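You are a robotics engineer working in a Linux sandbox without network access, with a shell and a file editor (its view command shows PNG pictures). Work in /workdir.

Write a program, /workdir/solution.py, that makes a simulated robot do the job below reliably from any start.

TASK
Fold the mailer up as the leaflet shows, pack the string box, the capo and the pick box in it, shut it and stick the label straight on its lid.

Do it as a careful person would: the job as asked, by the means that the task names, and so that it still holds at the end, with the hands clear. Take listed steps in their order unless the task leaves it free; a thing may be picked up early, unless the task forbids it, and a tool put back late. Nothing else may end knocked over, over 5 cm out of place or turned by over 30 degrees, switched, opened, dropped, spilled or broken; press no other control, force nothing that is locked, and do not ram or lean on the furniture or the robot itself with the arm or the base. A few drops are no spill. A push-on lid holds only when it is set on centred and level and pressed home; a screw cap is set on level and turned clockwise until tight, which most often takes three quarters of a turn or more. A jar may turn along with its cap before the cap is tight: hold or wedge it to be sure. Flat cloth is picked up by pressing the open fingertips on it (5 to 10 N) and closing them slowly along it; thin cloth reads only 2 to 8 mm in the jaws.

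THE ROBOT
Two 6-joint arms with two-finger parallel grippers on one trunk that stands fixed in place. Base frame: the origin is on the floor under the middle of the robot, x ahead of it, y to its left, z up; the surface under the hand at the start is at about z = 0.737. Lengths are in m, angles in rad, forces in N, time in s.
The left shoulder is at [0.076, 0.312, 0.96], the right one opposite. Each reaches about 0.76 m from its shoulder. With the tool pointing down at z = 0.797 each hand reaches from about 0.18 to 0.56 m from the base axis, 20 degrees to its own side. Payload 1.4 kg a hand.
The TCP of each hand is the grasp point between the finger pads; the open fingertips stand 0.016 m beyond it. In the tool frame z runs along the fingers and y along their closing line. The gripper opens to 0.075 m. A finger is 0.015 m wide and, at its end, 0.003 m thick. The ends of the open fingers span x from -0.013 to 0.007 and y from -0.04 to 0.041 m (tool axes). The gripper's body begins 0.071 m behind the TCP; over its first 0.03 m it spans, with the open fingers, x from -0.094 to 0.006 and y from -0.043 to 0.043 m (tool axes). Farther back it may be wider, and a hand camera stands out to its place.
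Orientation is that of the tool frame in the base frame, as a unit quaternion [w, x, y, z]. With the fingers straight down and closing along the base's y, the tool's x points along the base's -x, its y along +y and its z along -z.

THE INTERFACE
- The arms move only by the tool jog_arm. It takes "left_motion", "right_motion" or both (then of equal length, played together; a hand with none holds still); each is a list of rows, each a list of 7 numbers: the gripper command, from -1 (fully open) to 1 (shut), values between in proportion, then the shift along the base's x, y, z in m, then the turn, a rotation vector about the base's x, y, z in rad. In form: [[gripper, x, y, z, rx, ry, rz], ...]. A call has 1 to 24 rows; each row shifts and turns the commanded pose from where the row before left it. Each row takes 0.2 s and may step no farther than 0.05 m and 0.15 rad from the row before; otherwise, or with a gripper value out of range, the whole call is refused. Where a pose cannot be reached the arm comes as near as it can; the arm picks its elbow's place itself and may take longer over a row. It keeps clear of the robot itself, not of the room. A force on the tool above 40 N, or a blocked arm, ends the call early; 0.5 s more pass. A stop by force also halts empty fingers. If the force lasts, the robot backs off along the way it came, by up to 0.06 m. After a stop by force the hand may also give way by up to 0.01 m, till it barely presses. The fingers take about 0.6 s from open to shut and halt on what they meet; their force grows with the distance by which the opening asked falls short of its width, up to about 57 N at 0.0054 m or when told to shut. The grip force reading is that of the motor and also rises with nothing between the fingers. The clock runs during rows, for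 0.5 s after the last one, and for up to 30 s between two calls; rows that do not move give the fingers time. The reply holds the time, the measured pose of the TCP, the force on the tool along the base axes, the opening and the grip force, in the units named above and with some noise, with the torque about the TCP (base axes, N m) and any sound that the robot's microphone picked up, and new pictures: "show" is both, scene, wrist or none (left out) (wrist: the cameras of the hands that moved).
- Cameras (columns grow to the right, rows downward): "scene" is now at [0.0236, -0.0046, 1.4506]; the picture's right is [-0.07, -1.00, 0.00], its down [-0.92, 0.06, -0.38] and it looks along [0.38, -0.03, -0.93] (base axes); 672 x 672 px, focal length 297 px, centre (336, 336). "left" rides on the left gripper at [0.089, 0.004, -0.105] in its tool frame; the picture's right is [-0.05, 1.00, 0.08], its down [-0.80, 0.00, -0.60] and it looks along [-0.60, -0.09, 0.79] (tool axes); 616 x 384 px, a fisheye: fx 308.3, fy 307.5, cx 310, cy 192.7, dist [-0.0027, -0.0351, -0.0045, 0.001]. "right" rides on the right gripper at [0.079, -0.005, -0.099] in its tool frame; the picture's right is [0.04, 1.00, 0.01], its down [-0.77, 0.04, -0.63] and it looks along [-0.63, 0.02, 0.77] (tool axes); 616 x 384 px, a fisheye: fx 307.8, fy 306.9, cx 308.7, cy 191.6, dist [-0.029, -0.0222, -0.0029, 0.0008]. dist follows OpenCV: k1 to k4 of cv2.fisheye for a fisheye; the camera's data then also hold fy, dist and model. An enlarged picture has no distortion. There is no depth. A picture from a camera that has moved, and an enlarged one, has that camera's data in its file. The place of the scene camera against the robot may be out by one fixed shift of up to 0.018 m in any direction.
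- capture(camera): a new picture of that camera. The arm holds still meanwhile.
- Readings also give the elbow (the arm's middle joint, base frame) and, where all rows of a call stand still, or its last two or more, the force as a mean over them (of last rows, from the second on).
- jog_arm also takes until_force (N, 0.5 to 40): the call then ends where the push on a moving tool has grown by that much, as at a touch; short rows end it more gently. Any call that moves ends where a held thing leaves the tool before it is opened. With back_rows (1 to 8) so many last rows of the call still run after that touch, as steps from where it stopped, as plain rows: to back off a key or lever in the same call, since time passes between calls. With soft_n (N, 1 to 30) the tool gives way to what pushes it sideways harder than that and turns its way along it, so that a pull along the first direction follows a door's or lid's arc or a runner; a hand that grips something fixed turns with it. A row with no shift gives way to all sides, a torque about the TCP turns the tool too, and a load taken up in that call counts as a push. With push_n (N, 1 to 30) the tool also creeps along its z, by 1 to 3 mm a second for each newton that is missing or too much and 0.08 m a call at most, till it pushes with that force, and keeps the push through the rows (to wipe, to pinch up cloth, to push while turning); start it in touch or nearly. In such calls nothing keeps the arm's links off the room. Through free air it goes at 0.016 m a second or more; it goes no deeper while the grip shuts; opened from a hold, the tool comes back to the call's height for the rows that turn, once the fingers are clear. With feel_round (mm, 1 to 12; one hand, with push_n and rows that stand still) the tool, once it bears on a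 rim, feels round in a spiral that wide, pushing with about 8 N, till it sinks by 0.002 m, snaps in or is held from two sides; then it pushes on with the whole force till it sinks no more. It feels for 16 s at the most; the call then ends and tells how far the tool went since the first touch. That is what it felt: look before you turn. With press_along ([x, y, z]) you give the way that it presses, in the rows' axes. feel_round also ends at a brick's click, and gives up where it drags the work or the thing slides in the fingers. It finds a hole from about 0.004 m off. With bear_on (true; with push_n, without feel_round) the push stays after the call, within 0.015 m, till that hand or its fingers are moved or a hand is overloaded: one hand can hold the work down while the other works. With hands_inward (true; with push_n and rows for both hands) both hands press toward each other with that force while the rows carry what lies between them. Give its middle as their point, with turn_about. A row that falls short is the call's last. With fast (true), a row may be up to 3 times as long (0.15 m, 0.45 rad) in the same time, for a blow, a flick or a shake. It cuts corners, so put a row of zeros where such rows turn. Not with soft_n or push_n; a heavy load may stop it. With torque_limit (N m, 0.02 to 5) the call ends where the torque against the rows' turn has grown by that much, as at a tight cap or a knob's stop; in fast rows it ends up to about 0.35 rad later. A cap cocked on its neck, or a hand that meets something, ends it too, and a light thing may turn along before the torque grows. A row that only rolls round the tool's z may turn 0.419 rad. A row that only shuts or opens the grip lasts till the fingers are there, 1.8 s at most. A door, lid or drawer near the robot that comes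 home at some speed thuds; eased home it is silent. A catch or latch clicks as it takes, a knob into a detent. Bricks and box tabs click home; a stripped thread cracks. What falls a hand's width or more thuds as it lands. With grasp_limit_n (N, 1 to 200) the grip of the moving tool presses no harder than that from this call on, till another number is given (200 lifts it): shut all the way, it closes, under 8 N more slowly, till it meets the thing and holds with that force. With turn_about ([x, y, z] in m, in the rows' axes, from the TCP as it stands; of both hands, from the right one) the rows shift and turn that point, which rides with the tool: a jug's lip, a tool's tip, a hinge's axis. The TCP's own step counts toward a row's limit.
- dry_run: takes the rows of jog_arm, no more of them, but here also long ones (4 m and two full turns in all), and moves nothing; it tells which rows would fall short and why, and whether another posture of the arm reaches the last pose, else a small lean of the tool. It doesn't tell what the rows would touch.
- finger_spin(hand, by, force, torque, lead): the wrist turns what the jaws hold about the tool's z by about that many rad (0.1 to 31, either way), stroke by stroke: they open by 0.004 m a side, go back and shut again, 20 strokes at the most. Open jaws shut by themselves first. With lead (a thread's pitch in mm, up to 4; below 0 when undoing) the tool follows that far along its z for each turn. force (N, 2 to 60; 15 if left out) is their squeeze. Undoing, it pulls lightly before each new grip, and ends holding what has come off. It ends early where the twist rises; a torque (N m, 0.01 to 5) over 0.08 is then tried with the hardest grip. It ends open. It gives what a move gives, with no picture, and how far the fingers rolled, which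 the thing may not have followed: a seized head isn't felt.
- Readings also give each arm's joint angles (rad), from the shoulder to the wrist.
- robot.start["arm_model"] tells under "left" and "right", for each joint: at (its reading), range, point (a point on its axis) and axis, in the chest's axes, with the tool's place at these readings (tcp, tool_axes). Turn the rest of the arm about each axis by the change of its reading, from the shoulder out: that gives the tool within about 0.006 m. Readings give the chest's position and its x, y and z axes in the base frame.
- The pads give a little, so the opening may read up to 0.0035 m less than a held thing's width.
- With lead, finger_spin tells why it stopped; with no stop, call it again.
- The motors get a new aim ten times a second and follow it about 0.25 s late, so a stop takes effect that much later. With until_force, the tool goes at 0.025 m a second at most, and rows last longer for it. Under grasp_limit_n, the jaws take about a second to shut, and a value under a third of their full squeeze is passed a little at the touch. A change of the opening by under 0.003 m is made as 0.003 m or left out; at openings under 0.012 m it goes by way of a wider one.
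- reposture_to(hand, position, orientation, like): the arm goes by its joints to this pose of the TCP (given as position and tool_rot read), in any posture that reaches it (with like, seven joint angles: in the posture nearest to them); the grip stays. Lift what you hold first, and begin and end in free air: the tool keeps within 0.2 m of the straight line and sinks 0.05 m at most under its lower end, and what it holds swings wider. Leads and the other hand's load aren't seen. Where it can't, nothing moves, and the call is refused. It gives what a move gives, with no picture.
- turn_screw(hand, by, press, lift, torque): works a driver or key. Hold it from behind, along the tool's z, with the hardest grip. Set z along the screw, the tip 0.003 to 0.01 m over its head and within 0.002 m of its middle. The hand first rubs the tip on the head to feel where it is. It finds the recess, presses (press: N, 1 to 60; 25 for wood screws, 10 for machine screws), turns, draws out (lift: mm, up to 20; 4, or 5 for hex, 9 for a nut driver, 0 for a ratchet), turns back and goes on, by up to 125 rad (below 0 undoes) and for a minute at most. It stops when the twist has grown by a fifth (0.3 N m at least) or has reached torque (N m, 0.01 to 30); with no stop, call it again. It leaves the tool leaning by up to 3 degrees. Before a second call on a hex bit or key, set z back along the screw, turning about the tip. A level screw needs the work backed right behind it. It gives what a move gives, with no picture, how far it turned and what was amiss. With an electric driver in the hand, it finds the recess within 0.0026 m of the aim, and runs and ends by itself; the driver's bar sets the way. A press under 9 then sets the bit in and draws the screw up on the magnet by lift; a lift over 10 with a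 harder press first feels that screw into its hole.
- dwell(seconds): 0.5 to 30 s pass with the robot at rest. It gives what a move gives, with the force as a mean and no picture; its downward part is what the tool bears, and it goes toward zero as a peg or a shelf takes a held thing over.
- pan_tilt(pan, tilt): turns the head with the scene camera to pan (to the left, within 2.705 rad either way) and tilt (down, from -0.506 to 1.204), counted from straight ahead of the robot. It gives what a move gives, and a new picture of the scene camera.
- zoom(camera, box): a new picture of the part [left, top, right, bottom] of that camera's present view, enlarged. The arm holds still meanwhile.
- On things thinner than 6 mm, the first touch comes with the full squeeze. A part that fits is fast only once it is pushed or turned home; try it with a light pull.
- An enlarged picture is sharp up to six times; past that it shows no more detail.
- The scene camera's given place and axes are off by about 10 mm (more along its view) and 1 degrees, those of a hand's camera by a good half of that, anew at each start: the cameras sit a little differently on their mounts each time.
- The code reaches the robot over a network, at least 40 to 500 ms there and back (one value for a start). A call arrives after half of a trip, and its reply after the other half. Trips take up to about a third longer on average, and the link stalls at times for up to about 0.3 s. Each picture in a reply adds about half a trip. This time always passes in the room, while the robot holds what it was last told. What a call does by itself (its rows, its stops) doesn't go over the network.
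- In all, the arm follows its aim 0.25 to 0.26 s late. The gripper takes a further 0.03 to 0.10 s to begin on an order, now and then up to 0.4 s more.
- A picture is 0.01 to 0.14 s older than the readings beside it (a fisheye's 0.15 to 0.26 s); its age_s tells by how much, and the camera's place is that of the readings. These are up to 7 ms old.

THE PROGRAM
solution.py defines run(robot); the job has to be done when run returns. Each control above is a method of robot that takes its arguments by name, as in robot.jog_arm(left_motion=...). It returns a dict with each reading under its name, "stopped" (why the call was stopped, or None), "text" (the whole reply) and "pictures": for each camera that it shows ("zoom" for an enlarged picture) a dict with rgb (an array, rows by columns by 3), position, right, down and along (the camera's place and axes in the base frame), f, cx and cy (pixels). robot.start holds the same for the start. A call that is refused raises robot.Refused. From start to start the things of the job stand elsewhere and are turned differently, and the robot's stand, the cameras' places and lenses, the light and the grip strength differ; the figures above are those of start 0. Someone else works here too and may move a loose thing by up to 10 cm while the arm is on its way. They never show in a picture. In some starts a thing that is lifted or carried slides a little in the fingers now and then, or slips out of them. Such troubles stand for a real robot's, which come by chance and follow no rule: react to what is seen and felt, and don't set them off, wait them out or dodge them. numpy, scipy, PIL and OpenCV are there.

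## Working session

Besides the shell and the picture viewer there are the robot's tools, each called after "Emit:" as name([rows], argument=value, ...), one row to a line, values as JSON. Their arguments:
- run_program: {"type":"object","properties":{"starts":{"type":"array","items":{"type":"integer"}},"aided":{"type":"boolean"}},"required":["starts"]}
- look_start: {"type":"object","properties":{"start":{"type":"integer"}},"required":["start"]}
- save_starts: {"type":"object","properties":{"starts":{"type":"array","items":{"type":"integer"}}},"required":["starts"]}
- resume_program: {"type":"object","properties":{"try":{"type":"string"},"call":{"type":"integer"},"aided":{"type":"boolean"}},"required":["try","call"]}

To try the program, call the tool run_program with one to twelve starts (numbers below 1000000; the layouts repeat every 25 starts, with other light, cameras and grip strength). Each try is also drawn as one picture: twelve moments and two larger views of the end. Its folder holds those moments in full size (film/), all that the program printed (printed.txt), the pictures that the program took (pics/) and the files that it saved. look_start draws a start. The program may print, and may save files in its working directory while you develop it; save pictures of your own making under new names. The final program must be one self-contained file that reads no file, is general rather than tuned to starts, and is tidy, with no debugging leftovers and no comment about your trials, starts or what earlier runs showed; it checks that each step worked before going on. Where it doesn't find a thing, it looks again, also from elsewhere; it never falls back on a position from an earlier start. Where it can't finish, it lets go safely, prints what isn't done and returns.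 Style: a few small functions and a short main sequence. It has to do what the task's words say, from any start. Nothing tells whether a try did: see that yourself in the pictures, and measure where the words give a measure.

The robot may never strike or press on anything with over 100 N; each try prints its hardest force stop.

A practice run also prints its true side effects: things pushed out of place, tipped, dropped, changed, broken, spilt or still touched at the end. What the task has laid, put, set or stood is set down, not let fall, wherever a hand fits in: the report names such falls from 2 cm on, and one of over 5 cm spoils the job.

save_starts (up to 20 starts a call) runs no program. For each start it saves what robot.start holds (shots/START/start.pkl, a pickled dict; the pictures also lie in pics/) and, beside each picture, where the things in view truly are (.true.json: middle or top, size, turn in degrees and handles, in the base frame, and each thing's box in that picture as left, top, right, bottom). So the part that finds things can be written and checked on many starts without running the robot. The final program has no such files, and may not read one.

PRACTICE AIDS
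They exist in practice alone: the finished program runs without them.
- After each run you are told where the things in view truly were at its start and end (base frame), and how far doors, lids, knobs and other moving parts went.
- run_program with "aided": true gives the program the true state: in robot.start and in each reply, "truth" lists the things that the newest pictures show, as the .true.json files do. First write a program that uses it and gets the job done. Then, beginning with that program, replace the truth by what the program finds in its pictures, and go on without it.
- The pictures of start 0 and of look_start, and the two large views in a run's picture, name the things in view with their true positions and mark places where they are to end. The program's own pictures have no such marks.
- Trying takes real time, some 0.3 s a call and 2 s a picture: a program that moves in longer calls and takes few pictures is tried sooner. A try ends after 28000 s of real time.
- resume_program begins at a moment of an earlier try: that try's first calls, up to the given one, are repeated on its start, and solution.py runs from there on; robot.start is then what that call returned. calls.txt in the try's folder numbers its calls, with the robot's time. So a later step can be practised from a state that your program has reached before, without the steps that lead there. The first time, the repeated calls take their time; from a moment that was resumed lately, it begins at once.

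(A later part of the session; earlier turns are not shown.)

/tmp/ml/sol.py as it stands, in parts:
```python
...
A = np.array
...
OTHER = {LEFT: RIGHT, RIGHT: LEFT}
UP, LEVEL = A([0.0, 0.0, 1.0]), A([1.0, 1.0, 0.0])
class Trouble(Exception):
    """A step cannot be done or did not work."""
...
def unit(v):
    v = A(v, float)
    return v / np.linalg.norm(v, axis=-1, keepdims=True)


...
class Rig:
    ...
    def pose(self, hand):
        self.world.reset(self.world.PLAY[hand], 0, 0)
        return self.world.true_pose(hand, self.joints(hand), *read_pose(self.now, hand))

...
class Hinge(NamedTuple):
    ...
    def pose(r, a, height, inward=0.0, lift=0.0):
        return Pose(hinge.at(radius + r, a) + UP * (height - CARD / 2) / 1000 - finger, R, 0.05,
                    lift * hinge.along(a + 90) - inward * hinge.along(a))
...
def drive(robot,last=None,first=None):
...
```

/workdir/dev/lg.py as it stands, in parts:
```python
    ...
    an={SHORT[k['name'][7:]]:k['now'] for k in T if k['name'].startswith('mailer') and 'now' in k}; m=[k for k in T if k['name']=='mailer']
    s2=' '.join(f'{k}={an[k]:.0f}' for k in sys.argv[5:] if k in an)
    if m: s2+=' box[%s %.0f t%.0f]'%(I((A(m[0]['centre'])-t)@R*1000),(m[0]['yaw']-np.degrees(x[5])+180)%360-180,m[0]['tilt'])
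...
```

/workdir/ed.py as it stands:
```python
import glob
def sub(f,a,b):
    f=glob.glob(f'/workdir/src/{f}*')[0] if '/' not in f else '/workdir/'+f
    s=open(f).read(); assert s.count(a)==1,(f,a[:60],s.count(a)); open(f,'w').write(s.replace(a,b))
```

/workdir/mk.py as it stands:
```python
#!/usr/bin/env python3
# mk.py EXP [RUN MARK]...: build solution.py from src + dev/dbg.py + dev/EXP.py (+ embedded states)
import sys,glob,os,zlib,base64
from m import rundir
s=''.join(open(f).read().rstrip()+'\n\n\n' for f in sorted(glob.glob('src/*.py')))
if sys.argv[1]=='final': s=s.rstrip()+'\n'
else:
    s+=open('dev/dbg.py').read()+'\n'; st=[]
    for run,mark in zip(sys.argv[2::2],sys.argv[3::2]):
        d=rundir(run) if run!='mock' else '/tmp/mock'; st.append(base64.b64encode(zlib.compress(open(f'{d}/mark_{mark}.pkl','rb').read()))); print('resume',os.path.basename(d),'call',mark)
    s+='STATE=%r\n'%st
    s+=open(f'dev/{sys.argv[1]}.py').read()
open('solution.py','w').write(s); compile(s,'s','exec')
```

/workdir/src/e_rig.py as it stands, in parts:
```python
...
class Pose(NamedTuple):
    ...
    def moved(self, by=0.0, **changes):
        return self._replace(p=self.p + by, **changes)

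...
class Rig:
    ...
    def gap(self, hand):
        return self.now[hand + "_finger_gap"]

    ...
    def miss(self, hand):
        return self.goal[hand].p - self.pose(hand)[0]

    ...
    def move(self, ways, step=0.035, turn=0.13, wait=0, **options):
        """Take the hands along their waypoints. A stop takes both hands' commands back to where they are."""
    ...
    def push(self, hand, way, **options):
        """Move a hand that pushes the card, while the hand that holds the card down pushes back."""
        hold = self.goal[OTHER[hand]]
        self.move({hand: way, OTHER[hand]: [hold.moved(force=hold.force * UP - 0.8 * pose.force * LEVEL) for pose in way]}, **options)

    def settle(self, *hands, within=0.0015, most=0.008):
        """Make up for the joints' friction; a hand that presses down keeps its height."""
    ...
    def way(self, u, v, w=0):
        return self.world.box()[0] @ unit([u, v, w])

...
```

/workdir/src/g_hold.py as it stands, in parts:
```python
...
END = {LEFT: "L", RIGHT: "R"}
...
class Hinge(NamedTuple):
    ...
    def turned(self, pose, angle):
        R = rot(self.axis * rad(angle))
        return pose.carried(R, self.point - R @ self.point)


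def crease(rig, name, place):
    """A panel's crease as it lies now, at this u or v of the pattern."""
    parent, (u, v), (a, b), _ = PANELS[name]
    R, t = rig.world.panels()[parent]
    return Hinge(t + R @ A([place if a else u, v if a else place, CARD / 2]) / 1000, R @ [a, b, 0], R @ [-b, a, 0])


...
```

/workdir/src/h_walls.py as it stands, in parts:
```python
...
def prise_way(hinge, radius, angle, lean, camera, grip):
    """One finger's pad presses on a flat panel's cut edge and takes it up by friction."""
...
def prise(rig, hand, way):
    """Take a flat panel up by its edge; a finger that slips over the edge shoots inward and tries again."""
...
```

```bash
cd /workdir; cat > /tmp/e1.py <<'EOF'
from ed import sub
sub('h_','''    """Take a flat panel up by its edge; a finger that slips over the edge shoots inward and tries again."""
    inward, grip = unit(way[4].force * LEVEL), np.linalg.norm(way[4].force * LEVEL)
    for _ in range(4):
        rig.move({hand: way[:2]}, step=0.012)
        rig.settle(hand, within=0.0012)
        rig.push(hand, way[2:4], step=0.004)
        rig.push(hand, way[4:5], step=0.004, wait=2)
        rig.push(hand, way[5:6], step=0.004)
        if -rig.miss(hand) @ inward < 0.004 + 0.0006 * grip:
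            rig.push(hand, way[6:], step=0.01, wait=7)
            rig.trim[hand] *= 0
            return
        rig.push(hand, [way[0].moved(inward * 0.02)], step=0.012)
    raise Trouble("a flap does not come up from the table")
''','''    """Take a flat panel up by its edge. A finger that slips over the edge shoots inward."""
    grip = way[4].force * LEVEL
    rig.move({hand: way[:2]}, step=0.012)
    rig.settle(hand, within=0.0012)
    rig.push(hand, way[2:4], step=0.004)
    rig.push(hand, way[4:5], step=0.004, wait=2)
    rig.push(hand, way[5:6], step=0.004)
    if -rig.miss(hand) @ unit(grip) > 0.004 + 0.0006 * np.linalg.norm(grip):
        rig.push(hand, way[:1], step=0.012)
        raise Trouble("a flap does not come up from the table")
    rig.push(hand, way[6:], step=0.01, wait=7)
    rig.trim[hand] *= 0
''')
sub('i_','''def lift_side(rig, hand):
''','''def rock(rig, hand):
    """Tip the mailer onto its far flap by the wall that a hand holds, so that this flap's edge then stands a little off the table."""
    hold, far = rig.goal[hand], crease(rig, "outer" + END[OTHER[hand]], 0)
    rig.move({hand: [far.turned(hold.moved(force=-6 * UP), -7)]}, step=0.012, wait=10)
    rig.move({hand: [hold]}, step=0.012)


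def lift_side(rig, hand):
''')
sub('i_','''    if way.prise:
        prise(rig, hand, way.prise)
        pinch''','''    if way.prise:
        if rig.gap(OTHER[hand]) > 0.001:
            rock(rig, OTHER[hand])
        prise(rig, hand, way.prise)
        pinch''')
EOF
PYTHONPATH=. python3 /tmp/e1.py; cat > dev/x50.py <<'EOF'
def run(robot): drive(robot,last='right side wall')
EOF
./mk.py x50 121_start99 472 121_start77 497
```

```text
resume 121_start99 call 472
resume 121_start77 call 497
```

Emit:
resume_program(try="121_start99", call=472, aided=true)

```text
start 99: the program ran to its end; ended at 1357 s after 205 calls; force stops 0; side effects: none; picture: runs/122_start99/film.png
truly, at the start (base frame, m): mailer middle [0.423, 0.059, 0.742], turned -178.0 degrees; string box middle [0.37, 0.367, 0.757], turned -98.0 degrees; mailer inside top [0.423, 0.055, 0.744], turned -178.0 degrees; capo middle [0.458, 0.36, 0.758], turned -95.0 degrees; pick box middle [0.548, 0.366, 0.756], turned 167.0 degrees; label middle [0.429, -0.332, 0.816], turned -93.0 degrees; black player clock key middle [0.188, 0.698, 0.79], slid to -0.0 (shut 0.0, open 0.003); clock reset key middle [0.13, 0.701, 0.788], slid to -0.0 (shut 0.0, open 0.003); chess clock middle [0.13, 0.701, 0.755], turned 177.0 degrees; white player clock key middle [0.072, 0.703, 0.79], slid to -0.0 (shut 0.0, open 0.003); label feeder middle [0.467, -0.334, 0.778], turned -93.0 degrees; mailer tuck flap middle [0.434, -0.201, 0.742], turned to -0.0 degrees (shut 90.0, open 0.0); mailer right lid wing middle [0.323, -0.124, 0.742], turned to 0.0 degrees (shut 90.0, open 0.0); mailer lid middle [0.43, -0.117, 0.742], turned to 0.0 degrees (shut 90.0, open 0.0); spares tray middle [0.458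, 0.36, 0.747], turned -95.0 degrees; sandwich press switch middle [0.526, -0.731, 0.929], turned to -7.0 degrees (shut -7.0, open 7.0)
truly, at the end (base frame, m): mailer middle [0.437, 0.025, 0.742], turned -93.0 degrees; string box middle [0.37, 0.367, 0.757], turned -98.0 degrees; mailer inside top [0.441, 0.025, 0.744], turned -93.0 degrees; capo middle [0.458, 0.36, 0.758], turned -95.0 degrees; pick box middle [0.548, 0.366, 0.756], turned 167.0 degrees; label middle [0.429, -0.332, 0.816], turned -93.0 degrees; black player clock key middle [0.188, 0.698, 0.79], slid to -0.0 (shut 0.0, open 0.003); clock reset key middle [0.13, 0.701, 0.788], slid to -0.0 (shut 0.0, open 0.003); label feeder middle [0.467, -0.334, 0.778], turned -93.0 degrees; empty can middle [0.052, -0.674, 0.959], turned 179.0 degrees; white player clock key middle [0.072, 0.703, 0.79], slid to -0.0 (shut 0.0, open 0.003); chess clock middle [0.13, 0.701, 0.755], turned 177.0 degrees; spares tray middle [0.458, 0.36, 0.747], turned -95.0 degrees; mailer right inner wall middle [0.428, -0.162, 0.743], turned to 0.5 degrees (shut 90.0, open 0.0); mailer right wall top middle [0.429, -0.132, 0.742], turned to 0.1 degrees (shut 90.0, open 0.0); mailer right outer wall middle [0.43, -0.101, 0.742], turned to 0.0 degrees (shut 90.0, open 0.0)
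truly, parts that move: black player clock key slides from 0 (shut) to 3 (open) mm: -0 at the start, -0 to -0 on the way, -0 at the end; clock reset key slides from 0 (shut) to 3 (open) mm: -0 at the start, -0 to -0 on the way, -0 at the end; white player clock key slides from 0 (shut) to 3 (open) mm: -0 at the start, -0 to -0 on the way, -0 at the end; mailer tuck flap turns from 90 (shut) to 0 (open) degrees: -0 at the start, -0 to 0.2 on the way, 0.1 at the end; mailer right lid wing turns from 90 (shut) to 0 (open) degrees: 0 at the start, -0.7 to 0.1 on the way, -0.7 at the end; mailer lid turns from 90 (shut) to 0 (open) degrees: 0 at the start, -0.8 to 7.2 on the way, 0.7 at the end; sandwich press switch turns from -7 (shut) to 7 (open) degrees: -7 at the start, -7 to -7 on the way, -7 at the end; mailer right front ear turns from 90 (shut) to 0 (open) degrees: -0 at the start, -72.3 to 170.9 on the way, 96 at the end
```

```bash
cd /workdir; ./tr 122_start99 | cut -c1-170 | head -60
```

```text
472 - right side wall 0
472 here inf -> goal (0.45 0.06 -90) dislike 3
472 MOVE to (0.450 0.060 -90) 
480 done F3/1 back=88 bearL=90 fearL=90 fearR=96 front=88 innerL=97 outerL=90 topL=83
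484 plan 23 13s r[195 -8 25] t10@-53 c@-91 | l[-95 -50 73] t26@-90 c@-90
493 peak err [-1 15 -1] TILT 4 innerL=93 outerR=4 topL=88
500 right side wall: a flap does not come up from the table
501 done F30/10 err [-2 14 -2] outerR=0
505 - right side wall 1
505 plan 23 8s r[195 -8 25] t10@-53 c@-91 | l[-95 -50 73] t26@-90 c@-90
514 peak err [-2 13 -1] TILT 4 innerL=87 outerR=4 topL=93
523 right side wall: a flap does not come up from the table
524 done F29/11 err [-4 16 -2] outerR=0
528 - right side wall 2
528 plan 23 8s r[195 -8 25] t10@-53 c@-91 | l[-95 -50 73] t26@-90 c@-90
537 peak err [-2 17 0] TILT 4 outerR=4
545 right side wall: a flap does not come up from the table
546 done F31/11 err [-3 17 -1] outerR=0
550 - right side wall 3
550 plan 22 8s r[195 -8 25] t10@-53 c@-91 | l[-95 -50 73] t26@-90 c@-90
559 peak err [-2 13 -1] TILT 5 outerR=5
566 right side wall: a flap does not come up from the table
567 done F29/9 err [-2 14 -2] outerR=0
571 - right side wall 4
571 plan 23 8s r[195 -8 25] t10@-53 c@-91 | l[-95 -50 73] t26@-90 c@-90
580 peak err [-2 14 0] TILT 5 outerR=4
587 right side wall: a flap does not come up from the table
588 done F30/9 err [-2 14 -2] outerR=0
592 - right side wall 5
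592 plan 23 8s r[195 -8 25] t10@-53 c@-91 | l[-95 -50 73] t26@-90 c@-90
602 peak err [-2 10 0] TILT 5 outerR=5
609 right side wall: a flap does not come up from the table
610 done F28/9 err [-3 13 -2] outerR=0
614 - right side wall 6
614 plan 22 8s r[195 -8 25] t10@-53 c@-91 | l[-95 -36 73] t26@-90 c@-90
623 peak err [-1 14 -1] TILT 4 bearR=94 outerR=4
630 right side wall: a flap does not come up from the table
631 done F30/9 err [-1 15 -1] outerR=0
635 - right side wall 7
635 plan 23 8s r[195 -8 25] t10@-53 c@-91 | l[-95 -36 73] t26@-90 c@-90
644 peak err [-1 14 0] TILT 4 outerR=4
651 right side wall: a flap does not come up from the table
652 done F30/11 err [-3 17 -1] outerR=0
656 - right side wall 8
656 plan 24 8s r[195 -8 25] t10@-53 c@-91 | l[-95 -36 73] t26@-90 c@-90
665 peak err [-1 16 -1] TILT 4 outerR=4
672 right side wall: a flap does not come up from the table
673 done F32/9 err [-1 16 -2] outerR=0
677 ERROR FAILED right side wall: Trouble('folding the right side wall does not work') [('fold_side', 1890), ('persist', 1519)]
677 END FAILED right side wall: Trouble('folding the right side wall does not work') t=1357 real 886 cpu 112 MB 162
```

```bash
cd /workdir; sed -i "s/{an\[k\]:.0f}/{an[k]:.1f}/" dev/lg.py; python3 dev/lg.py 122_start99 489 500 lr outerR topR | cut -c1-200;  python3 dev/lg.py 122_start99 559 561 lr outerR topR | cut -c1-200; python3 dev/lg.py 121_start77 510 533 r outerR topR innerR | cut -c1-200 | grep outer
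```

```text
489 take_hold  l[-95 -23 19] e[0 -1 1] F[-1 0 0] g9 r[196 -8 24] e[-1 0 2] F[0 0 1] g50 outerR=0.1 topR=0.1 box[0 2 2 0 t0] 
490 take_hold  l[-97 -29 14] e[2 5 6] F[-5 -4 28] g9 r[196 -8 24] e[-1 0 2] F[0 1 0] g50 outerR=0.1 topR=0.1 box[0 2 1 0 t0] 
493 rock  l[-80 -24 32] e[-12 -1 11] F[-1 0 6] g9 r[196 -9 23] e[-2 0 2] F[1 0 0] g50 outerR=4.0 topR=0.1 box[15 1 8 1 t4] 
494 rock  l[-85 -33 12] e[-10 8 8] F[-1 -4 27] g9 r[196 -9 23] e[-2 0 2] F[0 1 0] g50 outerR=0.9 topR=0.1 box[15 0 1 1 t0] 
495 prise  l[-86 -32 12] e[-10 7 7] F[0 -3 27] g9 r[194 -7 6] e[-2 -1 1] F[0 1 0] g50 outerR=0.3 topR=0.1 box[15 0 1 1 t0] 
496 settle  l[-86 -32 12] e[-10 7 7] F[-1 -3 26] g9 r[192 -8 7] e[0 0 1] F[0 0 0] g50 outerR=0.2 topR=0.1 box[15 0 1 1 t0] 
497 prise  l[-86 -32 12] e[-10 7 7] F[-1 -2 26] g9 r[193 -8 5] e[-1 0 -4] F[-1 0 7] g50 outerR=-0.0 topR=0.0 box[15 0 1 1 t0] 
498 prise  l[-79 -29 17] e[-17 4 2] F[-10 -2 27] g9 r[174 -9 7] e[13 1 -5] F[10 -2 2] g49 outerR=-0.6 topR=0.0 box[15 0 2 1 t0] 
499 prise  l[-79 -29 17] e[-16 4 2] F[-11 -2 28] g9 r[166 -9 10] e[22 1 0] F[7 2 -4] g49 outerR=-2.3 topR=0.2 box[14 1 3 2 t1] 
500 prise  l[-86 -31 12] e[-10 6 7] F[0 -5 27] g9 r[194 -8 21] e[1 0 4] F[0 2 0] g50 outerR=0.0 topR=0.1 box[14 2 1 2 t0] 
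559 rock  l[-81 -25 34] e[-10 0 9] F[-1 0 6] g9 r[197 -8 23] e[-3 1 3] F[0 0 0] g50 outerR=4.6 topR=0.0 box[13 2 9 1 t5] 
560 rock  l[-86 -31 15] e[-9 6 5] F[0 -2 26] g9 r[197 -8 23] e[-3 1 3] F[0 -1 0] g50 outerR=0.9 topR=0.0 box[14 1 1 1 t0] 
561 prise  l[-86 -31 15] e[-9 6 5] F[0 -1 26] g9 r[194 -7 6] e[-2 -1 1] F[0 -1 0] g50 outerR=0.0 topR=0.0 box[14 1 1 1 t0] 
510 prise  r[183 -8 3] e[4 0 -2] F[10 -1 4] g51 outerR=0.0 topR=-0.1 innerR=0.1 box[1 -1 2 0 t0] 
511 prise  r[183 -8 9] e[4 0 2] F[10 0 0] g51 outerR=2.0 topR=0.4 innerR=0.1 box[1 -1 2 0 t0] 
512 prise  r[129 -18 61] e[-4 10 10] F[0 0 -1] g50 outerR=0.9 topR=-0.8 innerR=-0.6 box[1 -1 2 0 t0] 
519 travel  r[447 -126 202] e[1 -1 2] F[0 -1 0] g75 outerR=0.8 topR=-0.8 innerR=-0.6 box[0 -2 2 0 t0] 
521 travel  r[195 -6 27] e[0 -2 -1] F[0 1 -1] g50 outerR=0.8 topR=-0.8 innerR=-0.6 box[1 1 2 0 t0] 
525 take_hold  r[195 -6 27] e[0 -2 -1] F[0 0 1] g50 outerR=0.7 topR=-0.8 innerR=-0.6 box[1 1 2 0 t0] 
529 prise  r[193 -6 10] e[0 -2 -3] F[1 -1 2] g50 outerR=0.7 topR=-0.8 innerR=-0.6 box[1 -1 2 0 t0] 
532 prise  r[185 -8 3] e[2 0 -2] F[12 -2 2] g51 outerR=0.7 topR=-0.8 innerR=-0.6 box[4 0 2 0 t0] 
533 prise  r[185 -7 9] e[2 -1 1] F[10 1 -1] g51 outerR=2.6 topR=0.1 innerR=-0.2 box[4 0 2 0 t0] 
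```

```bash
cd /workdir; cat > /tmp/e1.py <<'EOF'
from ed import sub
sub('i_','''def rock(rig, hand):
    """Tip the mailer onto its far flap by the wall that a hand holds, so that this flap's edge then stands a little off the table."""
    hold, far = rig.goal[hand], crease(rig, "outer" + END[OTHER[hand]], 0)
    rig.move({hand: [far.turned(hold.moved(force=-6 * UP), -7)]}, step=0.012, wait=10)
    rig.move({hand: [hold]}, step=0.012)


''','')
sub('i_','''        if rig.gap(OTHER[hand]) > 0.001:
            rock(rig, OTHER[hand])
''','''        prise(rig, hand, way.loosen)
''')
sub('i_','''    """Ways to prise a side flap up, bend its inner wall over, take that by the faces and lift the outer wall with it."""''','''    """Ways to loosen a side flap from the table, curl it up, bend its inner wall over, take that by the faces and lift the outer wall with it."""''')
sub('i_','''            prise=up * lying, catch=''','''            loosen=prise_way(outer, 114.6, 8, slant, camera, 5) * lying, prise=up * lying, catch=''')
EOF
PYTHONPATH=. python3 /tmp/e1.py; ./mk.py x50 121_start99 472 121_start77 497
```

```text
resume 121_start99 call 472
resume 121_start77 call 497
```

Emit:
resume_program(try="121_start99", call=472, aided=true)

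```text
start 99: the program ran to its end; ended at 1056 s after 71 calls; force stops 0; side effects: none; picture: runs/123_start99/film.png
truly, at the start (base frame, m): mailer middle [0.423, 0.059, 0.742], turned -178.0 degrees; string box middle [0.37, 0.367, 0.757], turned -98.0 degrees; mailer inside top [0.423, 0.055, 0.744], turned -178.0 degrees; capo middle [0.458, 0.36, 0.758], turned -95.0 degrees; pick box middle [0.548, 0.366, 0.756], turned 167.0 degrees; label middle [0.429, -0.332, 0.816], turned -93.0 degrees; black player clock key middle [0.188, 0.698, 0.79], slid to -0.0 (shut 0.0, open 0.003); clock reset key middle [0.13, 0.701, 0.788], slid to -0.0 (shut 0.0, open 0.003); chess clock middle [0.13, 0.701, 0.755], turned 177.0 degrees; white player clock key middle [0.072, 0.703, 0.79], slid to -0.0 (shut 0.0, open 0.003); label feeder middle [0.467, -0.334, 0.778], turned -93.0 degrees; mailer tuck flap middle [0.434, -0.201, 0.742], turned to -0.0 degrees (shut 90.0, open 0.0); mailer right lid wing middle [0.323, -0.124, 0.742], turned to 0.0 degrees (shut 90.0, open 0.0); mailer lid middle [0.43, -0.117, 0.742], turned to 0.0 degrees (shut 90.0, open 0.0); spares tray middle [0.458, 0.36, 0.747], turned -95.0 degrees; sandwich press switch middle [0.526, -0.731, 0.929], turned to -7.0 degrees (shut -7.0, open 7.0)
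truly, at the end (base frame, m): mailer middle [0.445, 0.058, 0.742], turned -92.0 degrees; string box middle [0.37, 0.367, 0.757], turned -98.0 degrees; mailer inside top [0.449, 0.057, 0.744], turned -92.0 degrees; capo middle [0.458, 0.36, 0.758], turned -95.0 degrees; pick box middle [0.548, 0.366, 0.756], turned 167.0 degrees; label middle [0.429, -0.332, 0.816], turned -93.0 degrees; black player clock key middle [0.188, 0.698, 0.79], slid to -0.0 (shut 0.0, open 0.003); clock reset key middle [0.13, 0.701, 0.788], slid to -0.0 (shut 0.0, open 0.003); label feeder middle [0.467, -0.334, 0.778], turned -93.0 degrees; empty can middle [0.052, -0.674, 0.959], turned 179.0 degrees; white player clock key middle [0.072, 0.703, 0.79], slid to -0.0 (shut 0.0, open 0.003); chess clock middle [0.13, 0.701, 0.755], turned 177.0 degrees; spares tray middle [0.458, 0.36, 0.747], turned -95.0 degrees; mailer left front ear middle [0.413, 0.154, 0.769], turned to 89.5 degrees (shut 90.0, open 0.0); mailer left wall top middle [0.448, 0.153, 0.797], turned to 91.2 degrees (shut 90.0, open 0.0)
truly, parts that move: black player clock key slides from 0 (shut) to 3 (open) mm: -0 at the start, -0 to -0 on the way, -0 at the end; clock reset key slides from 0 (shut) to 3 (open) mm: -0 at the start, -0 to -0 on the way, -0 at the end; white player clock key slides from 0 (shut) to 3 (open) mm: -0 at the start, -0 to -0 on the way, -0 at the end; mailer tuck flap turns from 90 (shut) to 0 (open) degrees: -0 at the start, -0 to 0.1 on the way, 0.1 at the end; mailer right lid wing turns from 90 (shut) to 0 (open) degrees: 0 at the start, 0 to 0.1 on the way, 0.1 at the end; mailer lid turns from 90 (shut) to 0 (open) degrees: 0 at the start, 0 to 0.7 on the way, 0.7 at the end; sandwich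 press switch turns from -7 (shut) to 7 (open) degrees: -7 at the start, -7 to -7 on the way, -7 at the end; mailer right inner wall turns from 90 (shut) to 0 (open) degrees: 0.2 at the start, -0 to 107.7 on the way, 97.4 at the end
```

```bash
cd /workdir; ./tr 123_start99 | cut -c1-170 | head -60; python3 dev/lg.py 123_start99 493 510 r outerR topR innerR| cut -c1-200 | grep outer
```

```text
472 - right side wall 0
472 here inf -> goal (0.45 0.06 -90) dislike 3
472 MOVE to (0.450 0.060 -90) 
480 done F3/1 back=88 bearL=90 fearL=90 fearR=96 front=88 innerL=98 outerL=90 topL=83
484 plan 53 17s r[195 -8 25] t10@-53 c@-91 | l[-95 -50 73] t26@-90 c@-90
498 prised innerL=94 innerR=2 outerR=4 topL=87 topR=2
504 prised bearR=94 innerR=13 topR=63
508 peak bearR=106 fearR=106 innerR=17 outerR=-0 topR=154
512 peak bearR=95 fearR=97 innerR=-0 outerR=67 topR=34
513 done F31/11 innerR=5 topR=59
517 look (0.444 0.059 -91) topR=59~66
517 - right side wall 1
536 ! ['heard: click, click']
539 done F30/27 bearR=90 fearR=90 innerL=89 innerR=97 outerR=90 topL=92 topR=82
543 look (0.443 0.057 -92) topL=91~84
543 END ok t=1055 real 334 cpu 25 MB 177
493 prise  r[194 -8 7] e[-2 0 0] F[0 -2 0] g50 outerR=0.1 topR=0.1 innerR=0.2 box[0 1 1 0 t0] 
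497 prise  r[184 -8 9] e[3 0 1] F[4 1 0] g50 outerR=2.4 topR=0.8 innerR=0.5 box[0 1 1 0 t0] 
498 prise  r[184 -9 15] e[2 1 4] F[4 0 0] g50 outerR=4.0 topR=2.3 innerR=1.9 box[0 1 1 0 t0] 
499 prise  r[195 -6 8] e[-3 -2 -1] F[-2 1 0] g50 outerR=0.1 topR=1.1 innerR=1.2 box[0 1 1 0 t0] 
502 prise  r[182 -9 3] e[5 1 -2] F[11 0 4] g51 outerR=0.0 topR=1.1 innerR=1.2 box[0 1 1 0 t0] 
503 prise  r[182 -9 9] e[5 1 2] F[8 0 0] g51 outerR=2.3 topR=1.3 innerR=1.2 box[0 1 1 0 t0] 
504 prise  r[138 -10 62] e[-13 2 9] F[2 1 1] g50 outerR=5.5 topR=62.8 innerR=13.1 box[0 1 1 0 t0] 
505 pinch  r[161 2 39] e[-2 -10 -8] F[2 -1 5] g2 outerR=-0.0 topR=61.6 innerR=19.2 box[1 1 1 0 t0] 
506 lift_side  r[206 3 11] e[-3 -1 1] F[0 -1 0] g0 outerR=0.8 topR=31.9 innerR=8.1 box[1 1 1 0 t0] 
507 lift_side  r[119 -4 14] e[-8 -4 -2] F[2 0 4] g0 outerR=-0.0 topR=153.4 innerR=16.9 box[1 1 1 0 t0] 
508 lift_side  r[119 -4 14] e[-8 -4 -2] F[2 0 3] g0 outerR=-0.0 topR=153.7 innerR=16.6 box[1 1 1 0 t0] 
509 lift_side  r[157 -6 26] e[-2 -2 0] F[-1 0 1] g60 outerR=-0.0 topR=88.8 innerR=8.3 box[1 1 1 0 t0] 
510 pinch  r[156 -6 26] e[-1 -2 1] F[0 0 0] g2 outerR=0.1 topR=80.2 innerR=7.6 box[1 1 1 0 t0] 
```

```bash
cd /workdir; cat > /tmp/e1.py <<'EOF'
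from ed import sub
sub('h_','pose(-1, angle * s, 0, grip, 1) for s in (0.3, 0.5, 0.75, 1)]','pose(-1, a, 0, grip, 1) for a in (*range(17, angle, 13), angle)]')
sub('g_','A([0.4, 0, -1.57])','A([0.382, 0, -1.57])')
EOF
PYTHONPATH=. python3 /tmp/e1.py; cat allmock; ./mk.py all; cp solution.py /tmp/ml/sol.py; (SOL=/tmp/ml/sol.py timeout 560 python3 dev/mock.py 22 > /tmp/ml/22.txt 2>&1 &  SOL=/tmp/ml/sol.py timeout 560 python3 dev/mock.py 17 > /tmp/ml/17.txt 2>&1; wait); tail -n 1 /tmp/ml/22.txt /tmp/ml/17.txt; grep -c MOVE /tmp/ml/22.txt /tmp/ml/17.txt; grep travel /tmp/ml/22.txt | head -20
```

```text
#!/bin/sh
mkdir -p /tmp/ml; cp solution.py /tmp/ml/sol.py
seq ${1:-0} ${2:-24} | OMP_NUM_THREADS=1 OPENBLAS_NUM_THREADS=1 xargs -P2 -I{} sh -c 'SOL=/tmp/ml/sol.py python3 dev/mock.py {} > /tmp/ml/{}.txt 2>&1'
==> /tmp/ml/22.txt <==
mock calls 601 t 1111.6000000000004

==> /tmp/ml/17.txt <==
mock calls 654 t 1226.7000000000003
/tmp/ml/22.txt:16
/tmp/ml/17.txt:20
300   best 25 travel
```

```bash
cd /workdir; grep END /tmp/ml/22.txt /tmp/ml/17.txt; grep -A40 "right wing" /tmp/ml/22.txt | grep -v why | cut -c1-130 | head -30
```

```text
/tmp/ml/22.txt:601 END ok t=1112 real 215 cpu 214 MB 362
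/tmp/ml/17.txt:654 END ok t=1227 real 282 cpu 280 MB 328
451 - folding the lid's right wing 0 t=810
451   here 27 -> goal (0.41 -0.06 -90) dislike 2
451   MOVE to (0.410 -0.060 -90) crowd [0.3 0.2 0.2 0.1 0.1]
451   best 2 l[-95 -36  73] t26@-90 c@-90
460   plan 10 2s r[148  64 176] t40@1 c@-1 | l[-118  109   19] t52@171 c@-95
474 - folding the lid's left wing 0 t=859
474   here inf -> goal (0.37 -0.00 -106) dislike 4
474   MOVE to (0.370 -0.000 -106) crowd [0.1 0.4 0.8 1.4 2.2]
474   best 4 l[-95 -36  73] t26@-90 c@-90
483   plan 8 3s l[-148   64  176] t40@179 c@-179 | r[128 109  19] t52@9 c@-85
498 - folding the lid's tuck flap 0 t=907
498   plan 6 1s l[  0  66 251] t42@179 c@1 | r[128 109  19] t52@9 c@-85
512 - shutting the lid 0 t=937
512   plan 7 0s l[ 40  98 261] t26@-161 c@-4 | r[128 109  19] t52@9 c@-85
532 - shutting the lid 1 t=968
532   plan 3 0s l[-45  32 213] t35@167 c@6
554 - sticking the label on 0 t=995
554   best 0 r[ 46 146 100] t55@-62 c@28
554   here inf -> goal (0.43 -0.08 -82) dislike 5
554   MOVE to (0.430 -0.080 -85) crowd [2.2 1.  0.3 0.  0. ]
554   best 8 l[-65 -27  76] t15@-134 c@-44 | r[50 11 76] t0@-180 c@-74
563   MOVE to (0.430 -0.080 -82) crowd [0. 0. 0. 0. 0.]
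563   best 7 l[-55  27  76] t15@-155 c@-65 | r[ 55 -23  76] t0@-180 c@-95
572   plan 4 6s r[ 17 -11 179] t50@-90 c@-0 | l[17 25 75] t55@172 c@-143
579   best 7 r[ 17 -11 179] t50@-90 c@-0 | l[17 25 75] t55@172 c@-143
592   best 0 r[ 0 38 75] t0@-180 c@-38
601 END ok t=1112 real 215 cpu 214 MB 362
mock calls 601 t 1111.6000000000004
```

Emit:
run_program(starts=[100,101,102,103,105,106,107,109,112,113,117,122], aided=true)

```text
start 100: the program ran to its end; ended at 1527 s after 812 calls; force stops 1, the hardest at 40 N; side effects: none; picture: runs/124_start100/film.png
truly, at the start (base frame, m): mailer middle [0.401, -0.107, 0.739], turned -34.0 degrees; string box middle [0.373, 0.289, 0.752], turned -86.0 degrees; mailer inside top [0.403, -0.104, 0.74], turned -34.0 degrees; capo middle [0.459, 0.3, 0.753], turned -82.0 degrees; pick box middle [0.559, 0.306, 0.753], turned -177.0 degrees; label middle [0.484, -0.361, 0.812], turned -83.0 degrees; mailer left front ear middle [0.251, -0.112, 0.739], turned to -0.0 degrees (shut 90.0, open 0.0); mailer front wall middle [0.352, -0.181, 0.739], turned to 0.0 degrees (shut 90.0, open 0.0); mailer left lid wing middle [0.41, 0.101, 0.739], turned to 0.0 degrees (shut 90.0, open 0.0); mailer left outer wall middle [0.296, -0.037, 0.739], turned to 0.0 degrees (shut 90.0, open 0.0); mailer left wall top middle [0.27, -0.02, 0.739], turned to 0.0 degrees (shut 90.0, open 0.0); mailer left back ear middle [0.348, 0.034, 0.739], turned to 0.0 degrees (shut 90.0, open 0.0); mailer left inner wall middle [0.245, -0.003, 0.739], turned to 0.0 degrees (shut 90.0, open 0.0); mailer back wall middle [0.45, -0.033, 0.739], turned to -0.0 degrees (shut 90.0, open 0.0); spares tray middle [0.459, 0.3,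 0.742], turned -82.0 degrees; mailer lid middle [0.499, 0.04, 0.739], turned to 0.0 degrees (shut 90.0, open 0.0)
truly, at the end (base frame, m): mailer middle [0.432, -0.006, 0.739], turned -89.0 degrees; string box middle [0.435, -0.06, 0.751], turned -177.0 degrees; mailer inside top [0.436, -0.005, 0.74], turned -89.0 degrees; capo middle [0.439, -0.002, 0.751], turned 2.0 degrees; pick box middle [0.42, 0.055, 0.751], turned 179.0 degrees; label middle [0.444, -0.022, 0.824], turned -88.0 degrees; spares tray middle [0.459, 0.3, 0.742], turned -82.0 degrees; label feeder middle [0.522, -0.356, 0.775], turned -83.0 degrees; mailer right lid wing middle [0.43, -0.093, 0.807], turned to 87.9 degrees (shut 90.0, open 0.0); mailer right wall top middle [0.434, -0.101, 0.794], turned to 82.1 degrees (shut 90.0, open 0.0); mailer left lid wing middle [0.427, 0.082, 0.807], turned to 87.7 degrees (shut 90.0, open 0.0); mailer left wall top middle [0.43, 0.09, 0.794], turned to 93.2 degrees (shut 90.0, open 0.0); mailer right outer wall middle [0.434, -0.104, 0.766], turned to 89.5 degrees (shut 90.0, open 0.0); mailer right inner wall middle [0.434, -0.097, 0.768], turned to 97.1 degrees (shut 90.0, open 0.0); mailer left outer wall middle [0.43, 0.093, 0.766], turned to 89.5 degrees (shut 90.0, open 0.0); mailer left inner wall middle [0.43, 0.086, 0.766], turned to 86.8 degrees (shut 90.0, open 0.0)
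truly, parts that move: mailer left front ear turns from 90 (shut) to 0 (open) degrees: -0 at the start, -69.1 to 160.4 on the way, 89.5 at the end; mailer front wall turns from 90 (shut) to 0 (open) degrees: 0 at the start, 0 to 158.2 on the way, 88.6 at the end; mailer left lid wing turns from 90 (shut) to 0 (open) degrees: 0 at the start, 0 to 144.7 on the way, 87.7 at the end; mailer left outer wall turns from 90 (shut) to 0 (open) degrees: 0 at the start, -3.1 to 90.5 on the way, 89.5 at the end; mailer left wall top turns from 90 (shut) to 0 (open) degrees: 0 at the start, 0 to 155.2 on the way, 93.2 at the end; mailer left back ear turns from 90 (shut) to 0 (open) degrees: 0 at the start, -30.7 to 166.6 on the way, 89.6 at the end; mailer left inner wall turns from 90 (shut) to 0 (open) degrees: 0 at the start, -3.8 to 111.9 on the way, 86.8 at the end; mailer back wall turns from 90 (shut) to 0 (open) degrees: -0 at the start, -0 to 148.5 on the way, 91.3 at the end

start 101: the program ran to its end; ended at 1623 s after 861 calls; force stops 0; side effects: none; picture: runs/124_start101/film.png
truly, at the start (base frame, m): mailer middle [0.498, 0.035, 0.74], turned 36.0 degrees; string box middle [0.445, 0.419, 0.753], turned -82.0 degrees; mailer inside top [0.496, 0.038, 0.741], turned 36.0 degrees; capo middle [0.532, 0.436, 0.754], turned -79.0 degrees; pick box middle [0.627, 0.438, 0.753], turned -5.0 degrees; label middle [0.649, -0.198, 0.813], turned -86.0 degrees; mailer left inner wall middle [0.346, -0.075, 0.74], turned to -0.0 degrees (shut 90.0, open 0.0); mailer left wall top middle [0.371, -0.057, 0.74], turned to 0.0 degrees (shut 90.0, open 0.0); mailer left back ear middle [0.348, 0.034, 0.74], turned to 0.0 degrees (shut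 90.0, open 0.0); mailer left outer wall middle [0.396, -0.039, 0.74], turned to -0.0 degrees (shut 90.0, open 0.0); mailer left lid wing middle [0.307, 0.116, 0.74], turned to 0.0 degrees (shut 90.0, open 0.0); mailer left front ear middle [0.45, -0.108, 0.74], turned to -0.0 degrees (shut 90.0, open 0.0); black player clock key middle [0.192, 0.771, 0.787], slid to -0.0 (shut 0.0, open 0.003); clock reset key middle [0.135, 0.774, 0.784], slid to -0.0 (shut 0.0, open 0.003); mailer back wall middle [0.446, 0.107, 0.74], turned to -0.0 degrees (shut 90.0, open 0.0); white player clock key middle [0.078, 0.776, 0.787], slid to -0.0 (shut 0.0, open 0.003)
truly, at the end (base frame, m): mailer middle [0.469, 0.07, 0.74], turned -76.0 degrees; mailer inside top [0.473, 0.071, 0.741], turned -76.0 degrees; label middle [0.485, 0.054, 0.795], turned -78.0 degrees; empty can middle [0.35, -0.655, 0.956], turned -169.0 degrees; empty can middle [0.266, -0.671, 0.956], turned -169.0 degrees; spares tray middle [0.532, 0.436, 0.744], turned -79.0 degrees; mailer right front ear middle [0.459, -0.031, 0.767], turned to 89.5 degrees (shut 90.0, open 0.0); mailer left wall top middle [0.446, 0.162, 0.795], turned to 90.3 degrees (shut 90.0, open 0.0); mailer left front ear middle [0.413, 0.154, 0.767], turned to 89.5 degrees (shut 90.0, open 0.0); mailer right wall top middle [0.492, -0.023, 0.795], turned to 84.0 degrees (shut 90.0, open 0.0); mailer left outer wall middle [0.445, 0.165, 0.768], turned to 89.5 degrees (shut 90.0, open 0.0); mailer right outer wall middle [0.493, -0.026, 0.768], turned to 89.5 degrees (shut 90.0, open 0.0); mailer left inner wall middle [0.447, 0.159, 0.768], turned to 90.0 degrees (shut 90.0, open 0.0); mailer left lid wing middle [0.447, 0.155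, 0.772], turned to 87.7 degrees (shut 90.0, open 0.0); mailer right inner wall middle [0.491, -0.019, 0.769], turned to 95.2 degrees (shut 90.0, open 0.0)
truly, parts that move: mailer left inner wall turns from 90 (shut) to 0 (open) degrees: -0 at the start, -3.8 to 118.5 on the way, 90 at the end; mailer left wall top turns from 90 (shut) to 0 (open) degrees: 0 at the start, 0 to 156.3 on the way, 90.3 at the end; mailer left back ear turns from 90 (shut) to 0 (open) degrees: 0 at the start, -17.8 to 166.2 on the way, 89.6 at the end; mailer left outer wall turns from 90 (shut) to 0 (open) degrees: -0 at the start, -3 to 90.5 on the way, 89.5 at the end; mailer left lid wing turns from 90 (shut) to 0 (open) degrees: 0 at the start, 0 to 146.2 on the way, 87.7 at the end; mailer left front ear turns from 90 (shut) to 0 (open) degrees: -0 at the start, -38.1 to 166.8 on the way, 89.5 at the end; black player clock key slides from 0 (shut) to 3 (open) mm: -0 at the start, -0 to -0 on the way, -0 at the end; clock reset key slides from 0 (shut) to 3 (open) mm: -0 at the start, -0 to -0 on the way, -0 at the end

start 102: the program ran to its end; ended at 2396 s after 1047 calls; force stops 1, the hardest at 40 N; side effects: none; picture: runs/124_start102/film.png
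truly, at the start (base frame, m): mailer middle [0.359, 0.099, 0.748], turned -66.0 degrees; string box middle [0.312, 0.398, 0.762], turned -82.0 degrees; mailer inside top [0.363, 0.101, 0.749], turned -66.0 degrees; capo middle [0.39, 0.413, 0.762], turned -79.0 degrees; pick box middle [0.471, 0.404, 0.762], turned 101.0 degrees; label middle [0.503, -0.22, 0.821], turned -81.0 degrees; mailer left inner wall middle [0.282, 0.27, 0.748], turned to 0.0 degrees (shut 90.0, open 0.0); mailer left wall top middle [0.294, 0.242, 0.748], turned to 0.0 degrees (shut 90.0, open 0.0); mailer left outer wall middle [0.307, 0.214, 0.748], turned to 0.0 degrees (shut 90.0, open 0.0); mailer left back ear middle [0.389, 0.247, 0.748], turned to 0.0 degrees (shut 90.0, open 0.0); spares tray middle [0.39, 0.413, 0.752], turned -79.0 degrees; mailer left front ear middle [0.229, 0.174, 0.748], turned to -0.0 degrees (shut 90.0, open 0.0); label feeder middle [0.541, -0.214, 0.784], turned -81.0 degrees; mailer left lid wing middle [0.477, 0.27, 0.748], turned to 0.0 degrees (shut 90.0, open 0.0); mailer back wall middle [0.44, 0.136, 0.748], turned to -0.0 degrees (shut 90.0, open 0.0); mailer right front ear middle [0.329, -0.048, 0.748], turned to -0.0 degrees (shut 90.0, open 0.0)
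truly, at the end (base frame, m): mailer middle [0.36, -0.215, 0.748], turned -89.0 degrees; string box middle [0.363, -0.275, 0.76], turned -178.0 degrees; mailer inside top [0.364, -0.215, 0.749], turned -89.0 degrees; capo middle [0.366, -0.217, 0.76], turned -178.0 degrees; pick box middle [0.344, -0.161, 0.76], turned -179.0 degrees; label middle [0.374, -0.234, 0.834], turned -88.0 degrees; mailer right lid wing middle [0.359, -0.303, 0.818], turned to 87.8 degrees (shut 90.0, open 0.0); mailer right wall top middle [0.362, -0.31, 0.804], turned to 81.9 degrees (shut 90.0, open 0.0); mailer tuck flap middle [0.31, -0.216, 0.842], turned to 102.2 degrees (shut 90.0, open 0.0); mailer right outer wall middle [0.362, -0.313, 0.776], turned to 89.5 degrees (shut 90.0, open 0.0); mailer right inner wall middle [0.362, -0.306, 0.777], turned to 97.3 degrees (shut 90.0, open 0.0); mailer lid middle [0.369, -0.215, 0.834], turned to 57.5 degrees (shut 90.0, open 0.0); mailer front wall middle [0.298, -0.217, 0.775], turned to 89.4 degrees (shut 90.0, open 0.0); mailer back wall middle [0.421, -0.213, 0.776], turned to 91.2 degrees (shut 90.0, open 0.0); empty can middle [0.21, -0.656, 0.96], turned -169.0 degrees; mailer left lid wing middle [0.355, -0.127, 0.818], turned to 87.6 degrees (shut 90.0, open 0.0)
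truly, parts that move: mailer left inner wall turns from 90 (shut) to 0 (open) degrees: 0 at the start, -5.6 to 112 on the way, 86.8 at the end; mailer left wall top turns from 90 (shut) to 0 (open) degrees: 0 at the start, -0.1 to 157 on the way, 93.3 at the end; mailer left outer wall turns from 90 (shut) to 0 (open) degrees: 0 at the start, -2.1 to 90.5 on the way, 89.5 at the end; mailer left back ear turns from 90 (shut) to 0 (open) degrees: 0 at the start, -46.9 to 165.9 on the way, 89.6 at the end; mailer left front ear turns from 90 (shut) to 0 (open) degrees: -0 at the start, -28 to 152.4 on the way, 89.5 at the end; mailer left lid wing turns from 90 (shut) to 0 (open) degrees: 0 at the start, -0.1 to 144.5 on the way, 87.6 at the end; mailer back wall turns from 90 (shut) to 0 (open) degrees: -0 at the start, -0 to 153.2 on the way, 91.2 at the end; mailer right front ear turns from 90 (shut) to 0 (open) degrees: -0 at the start, -27.9 to 166.7 on the way, 89.5 at the end

start 103: the program ran to its end; ended at 1755 s after 875 calls; force stops 1, the hardest at 40 N; side effects: none; picture: runs/124_start103/film.png
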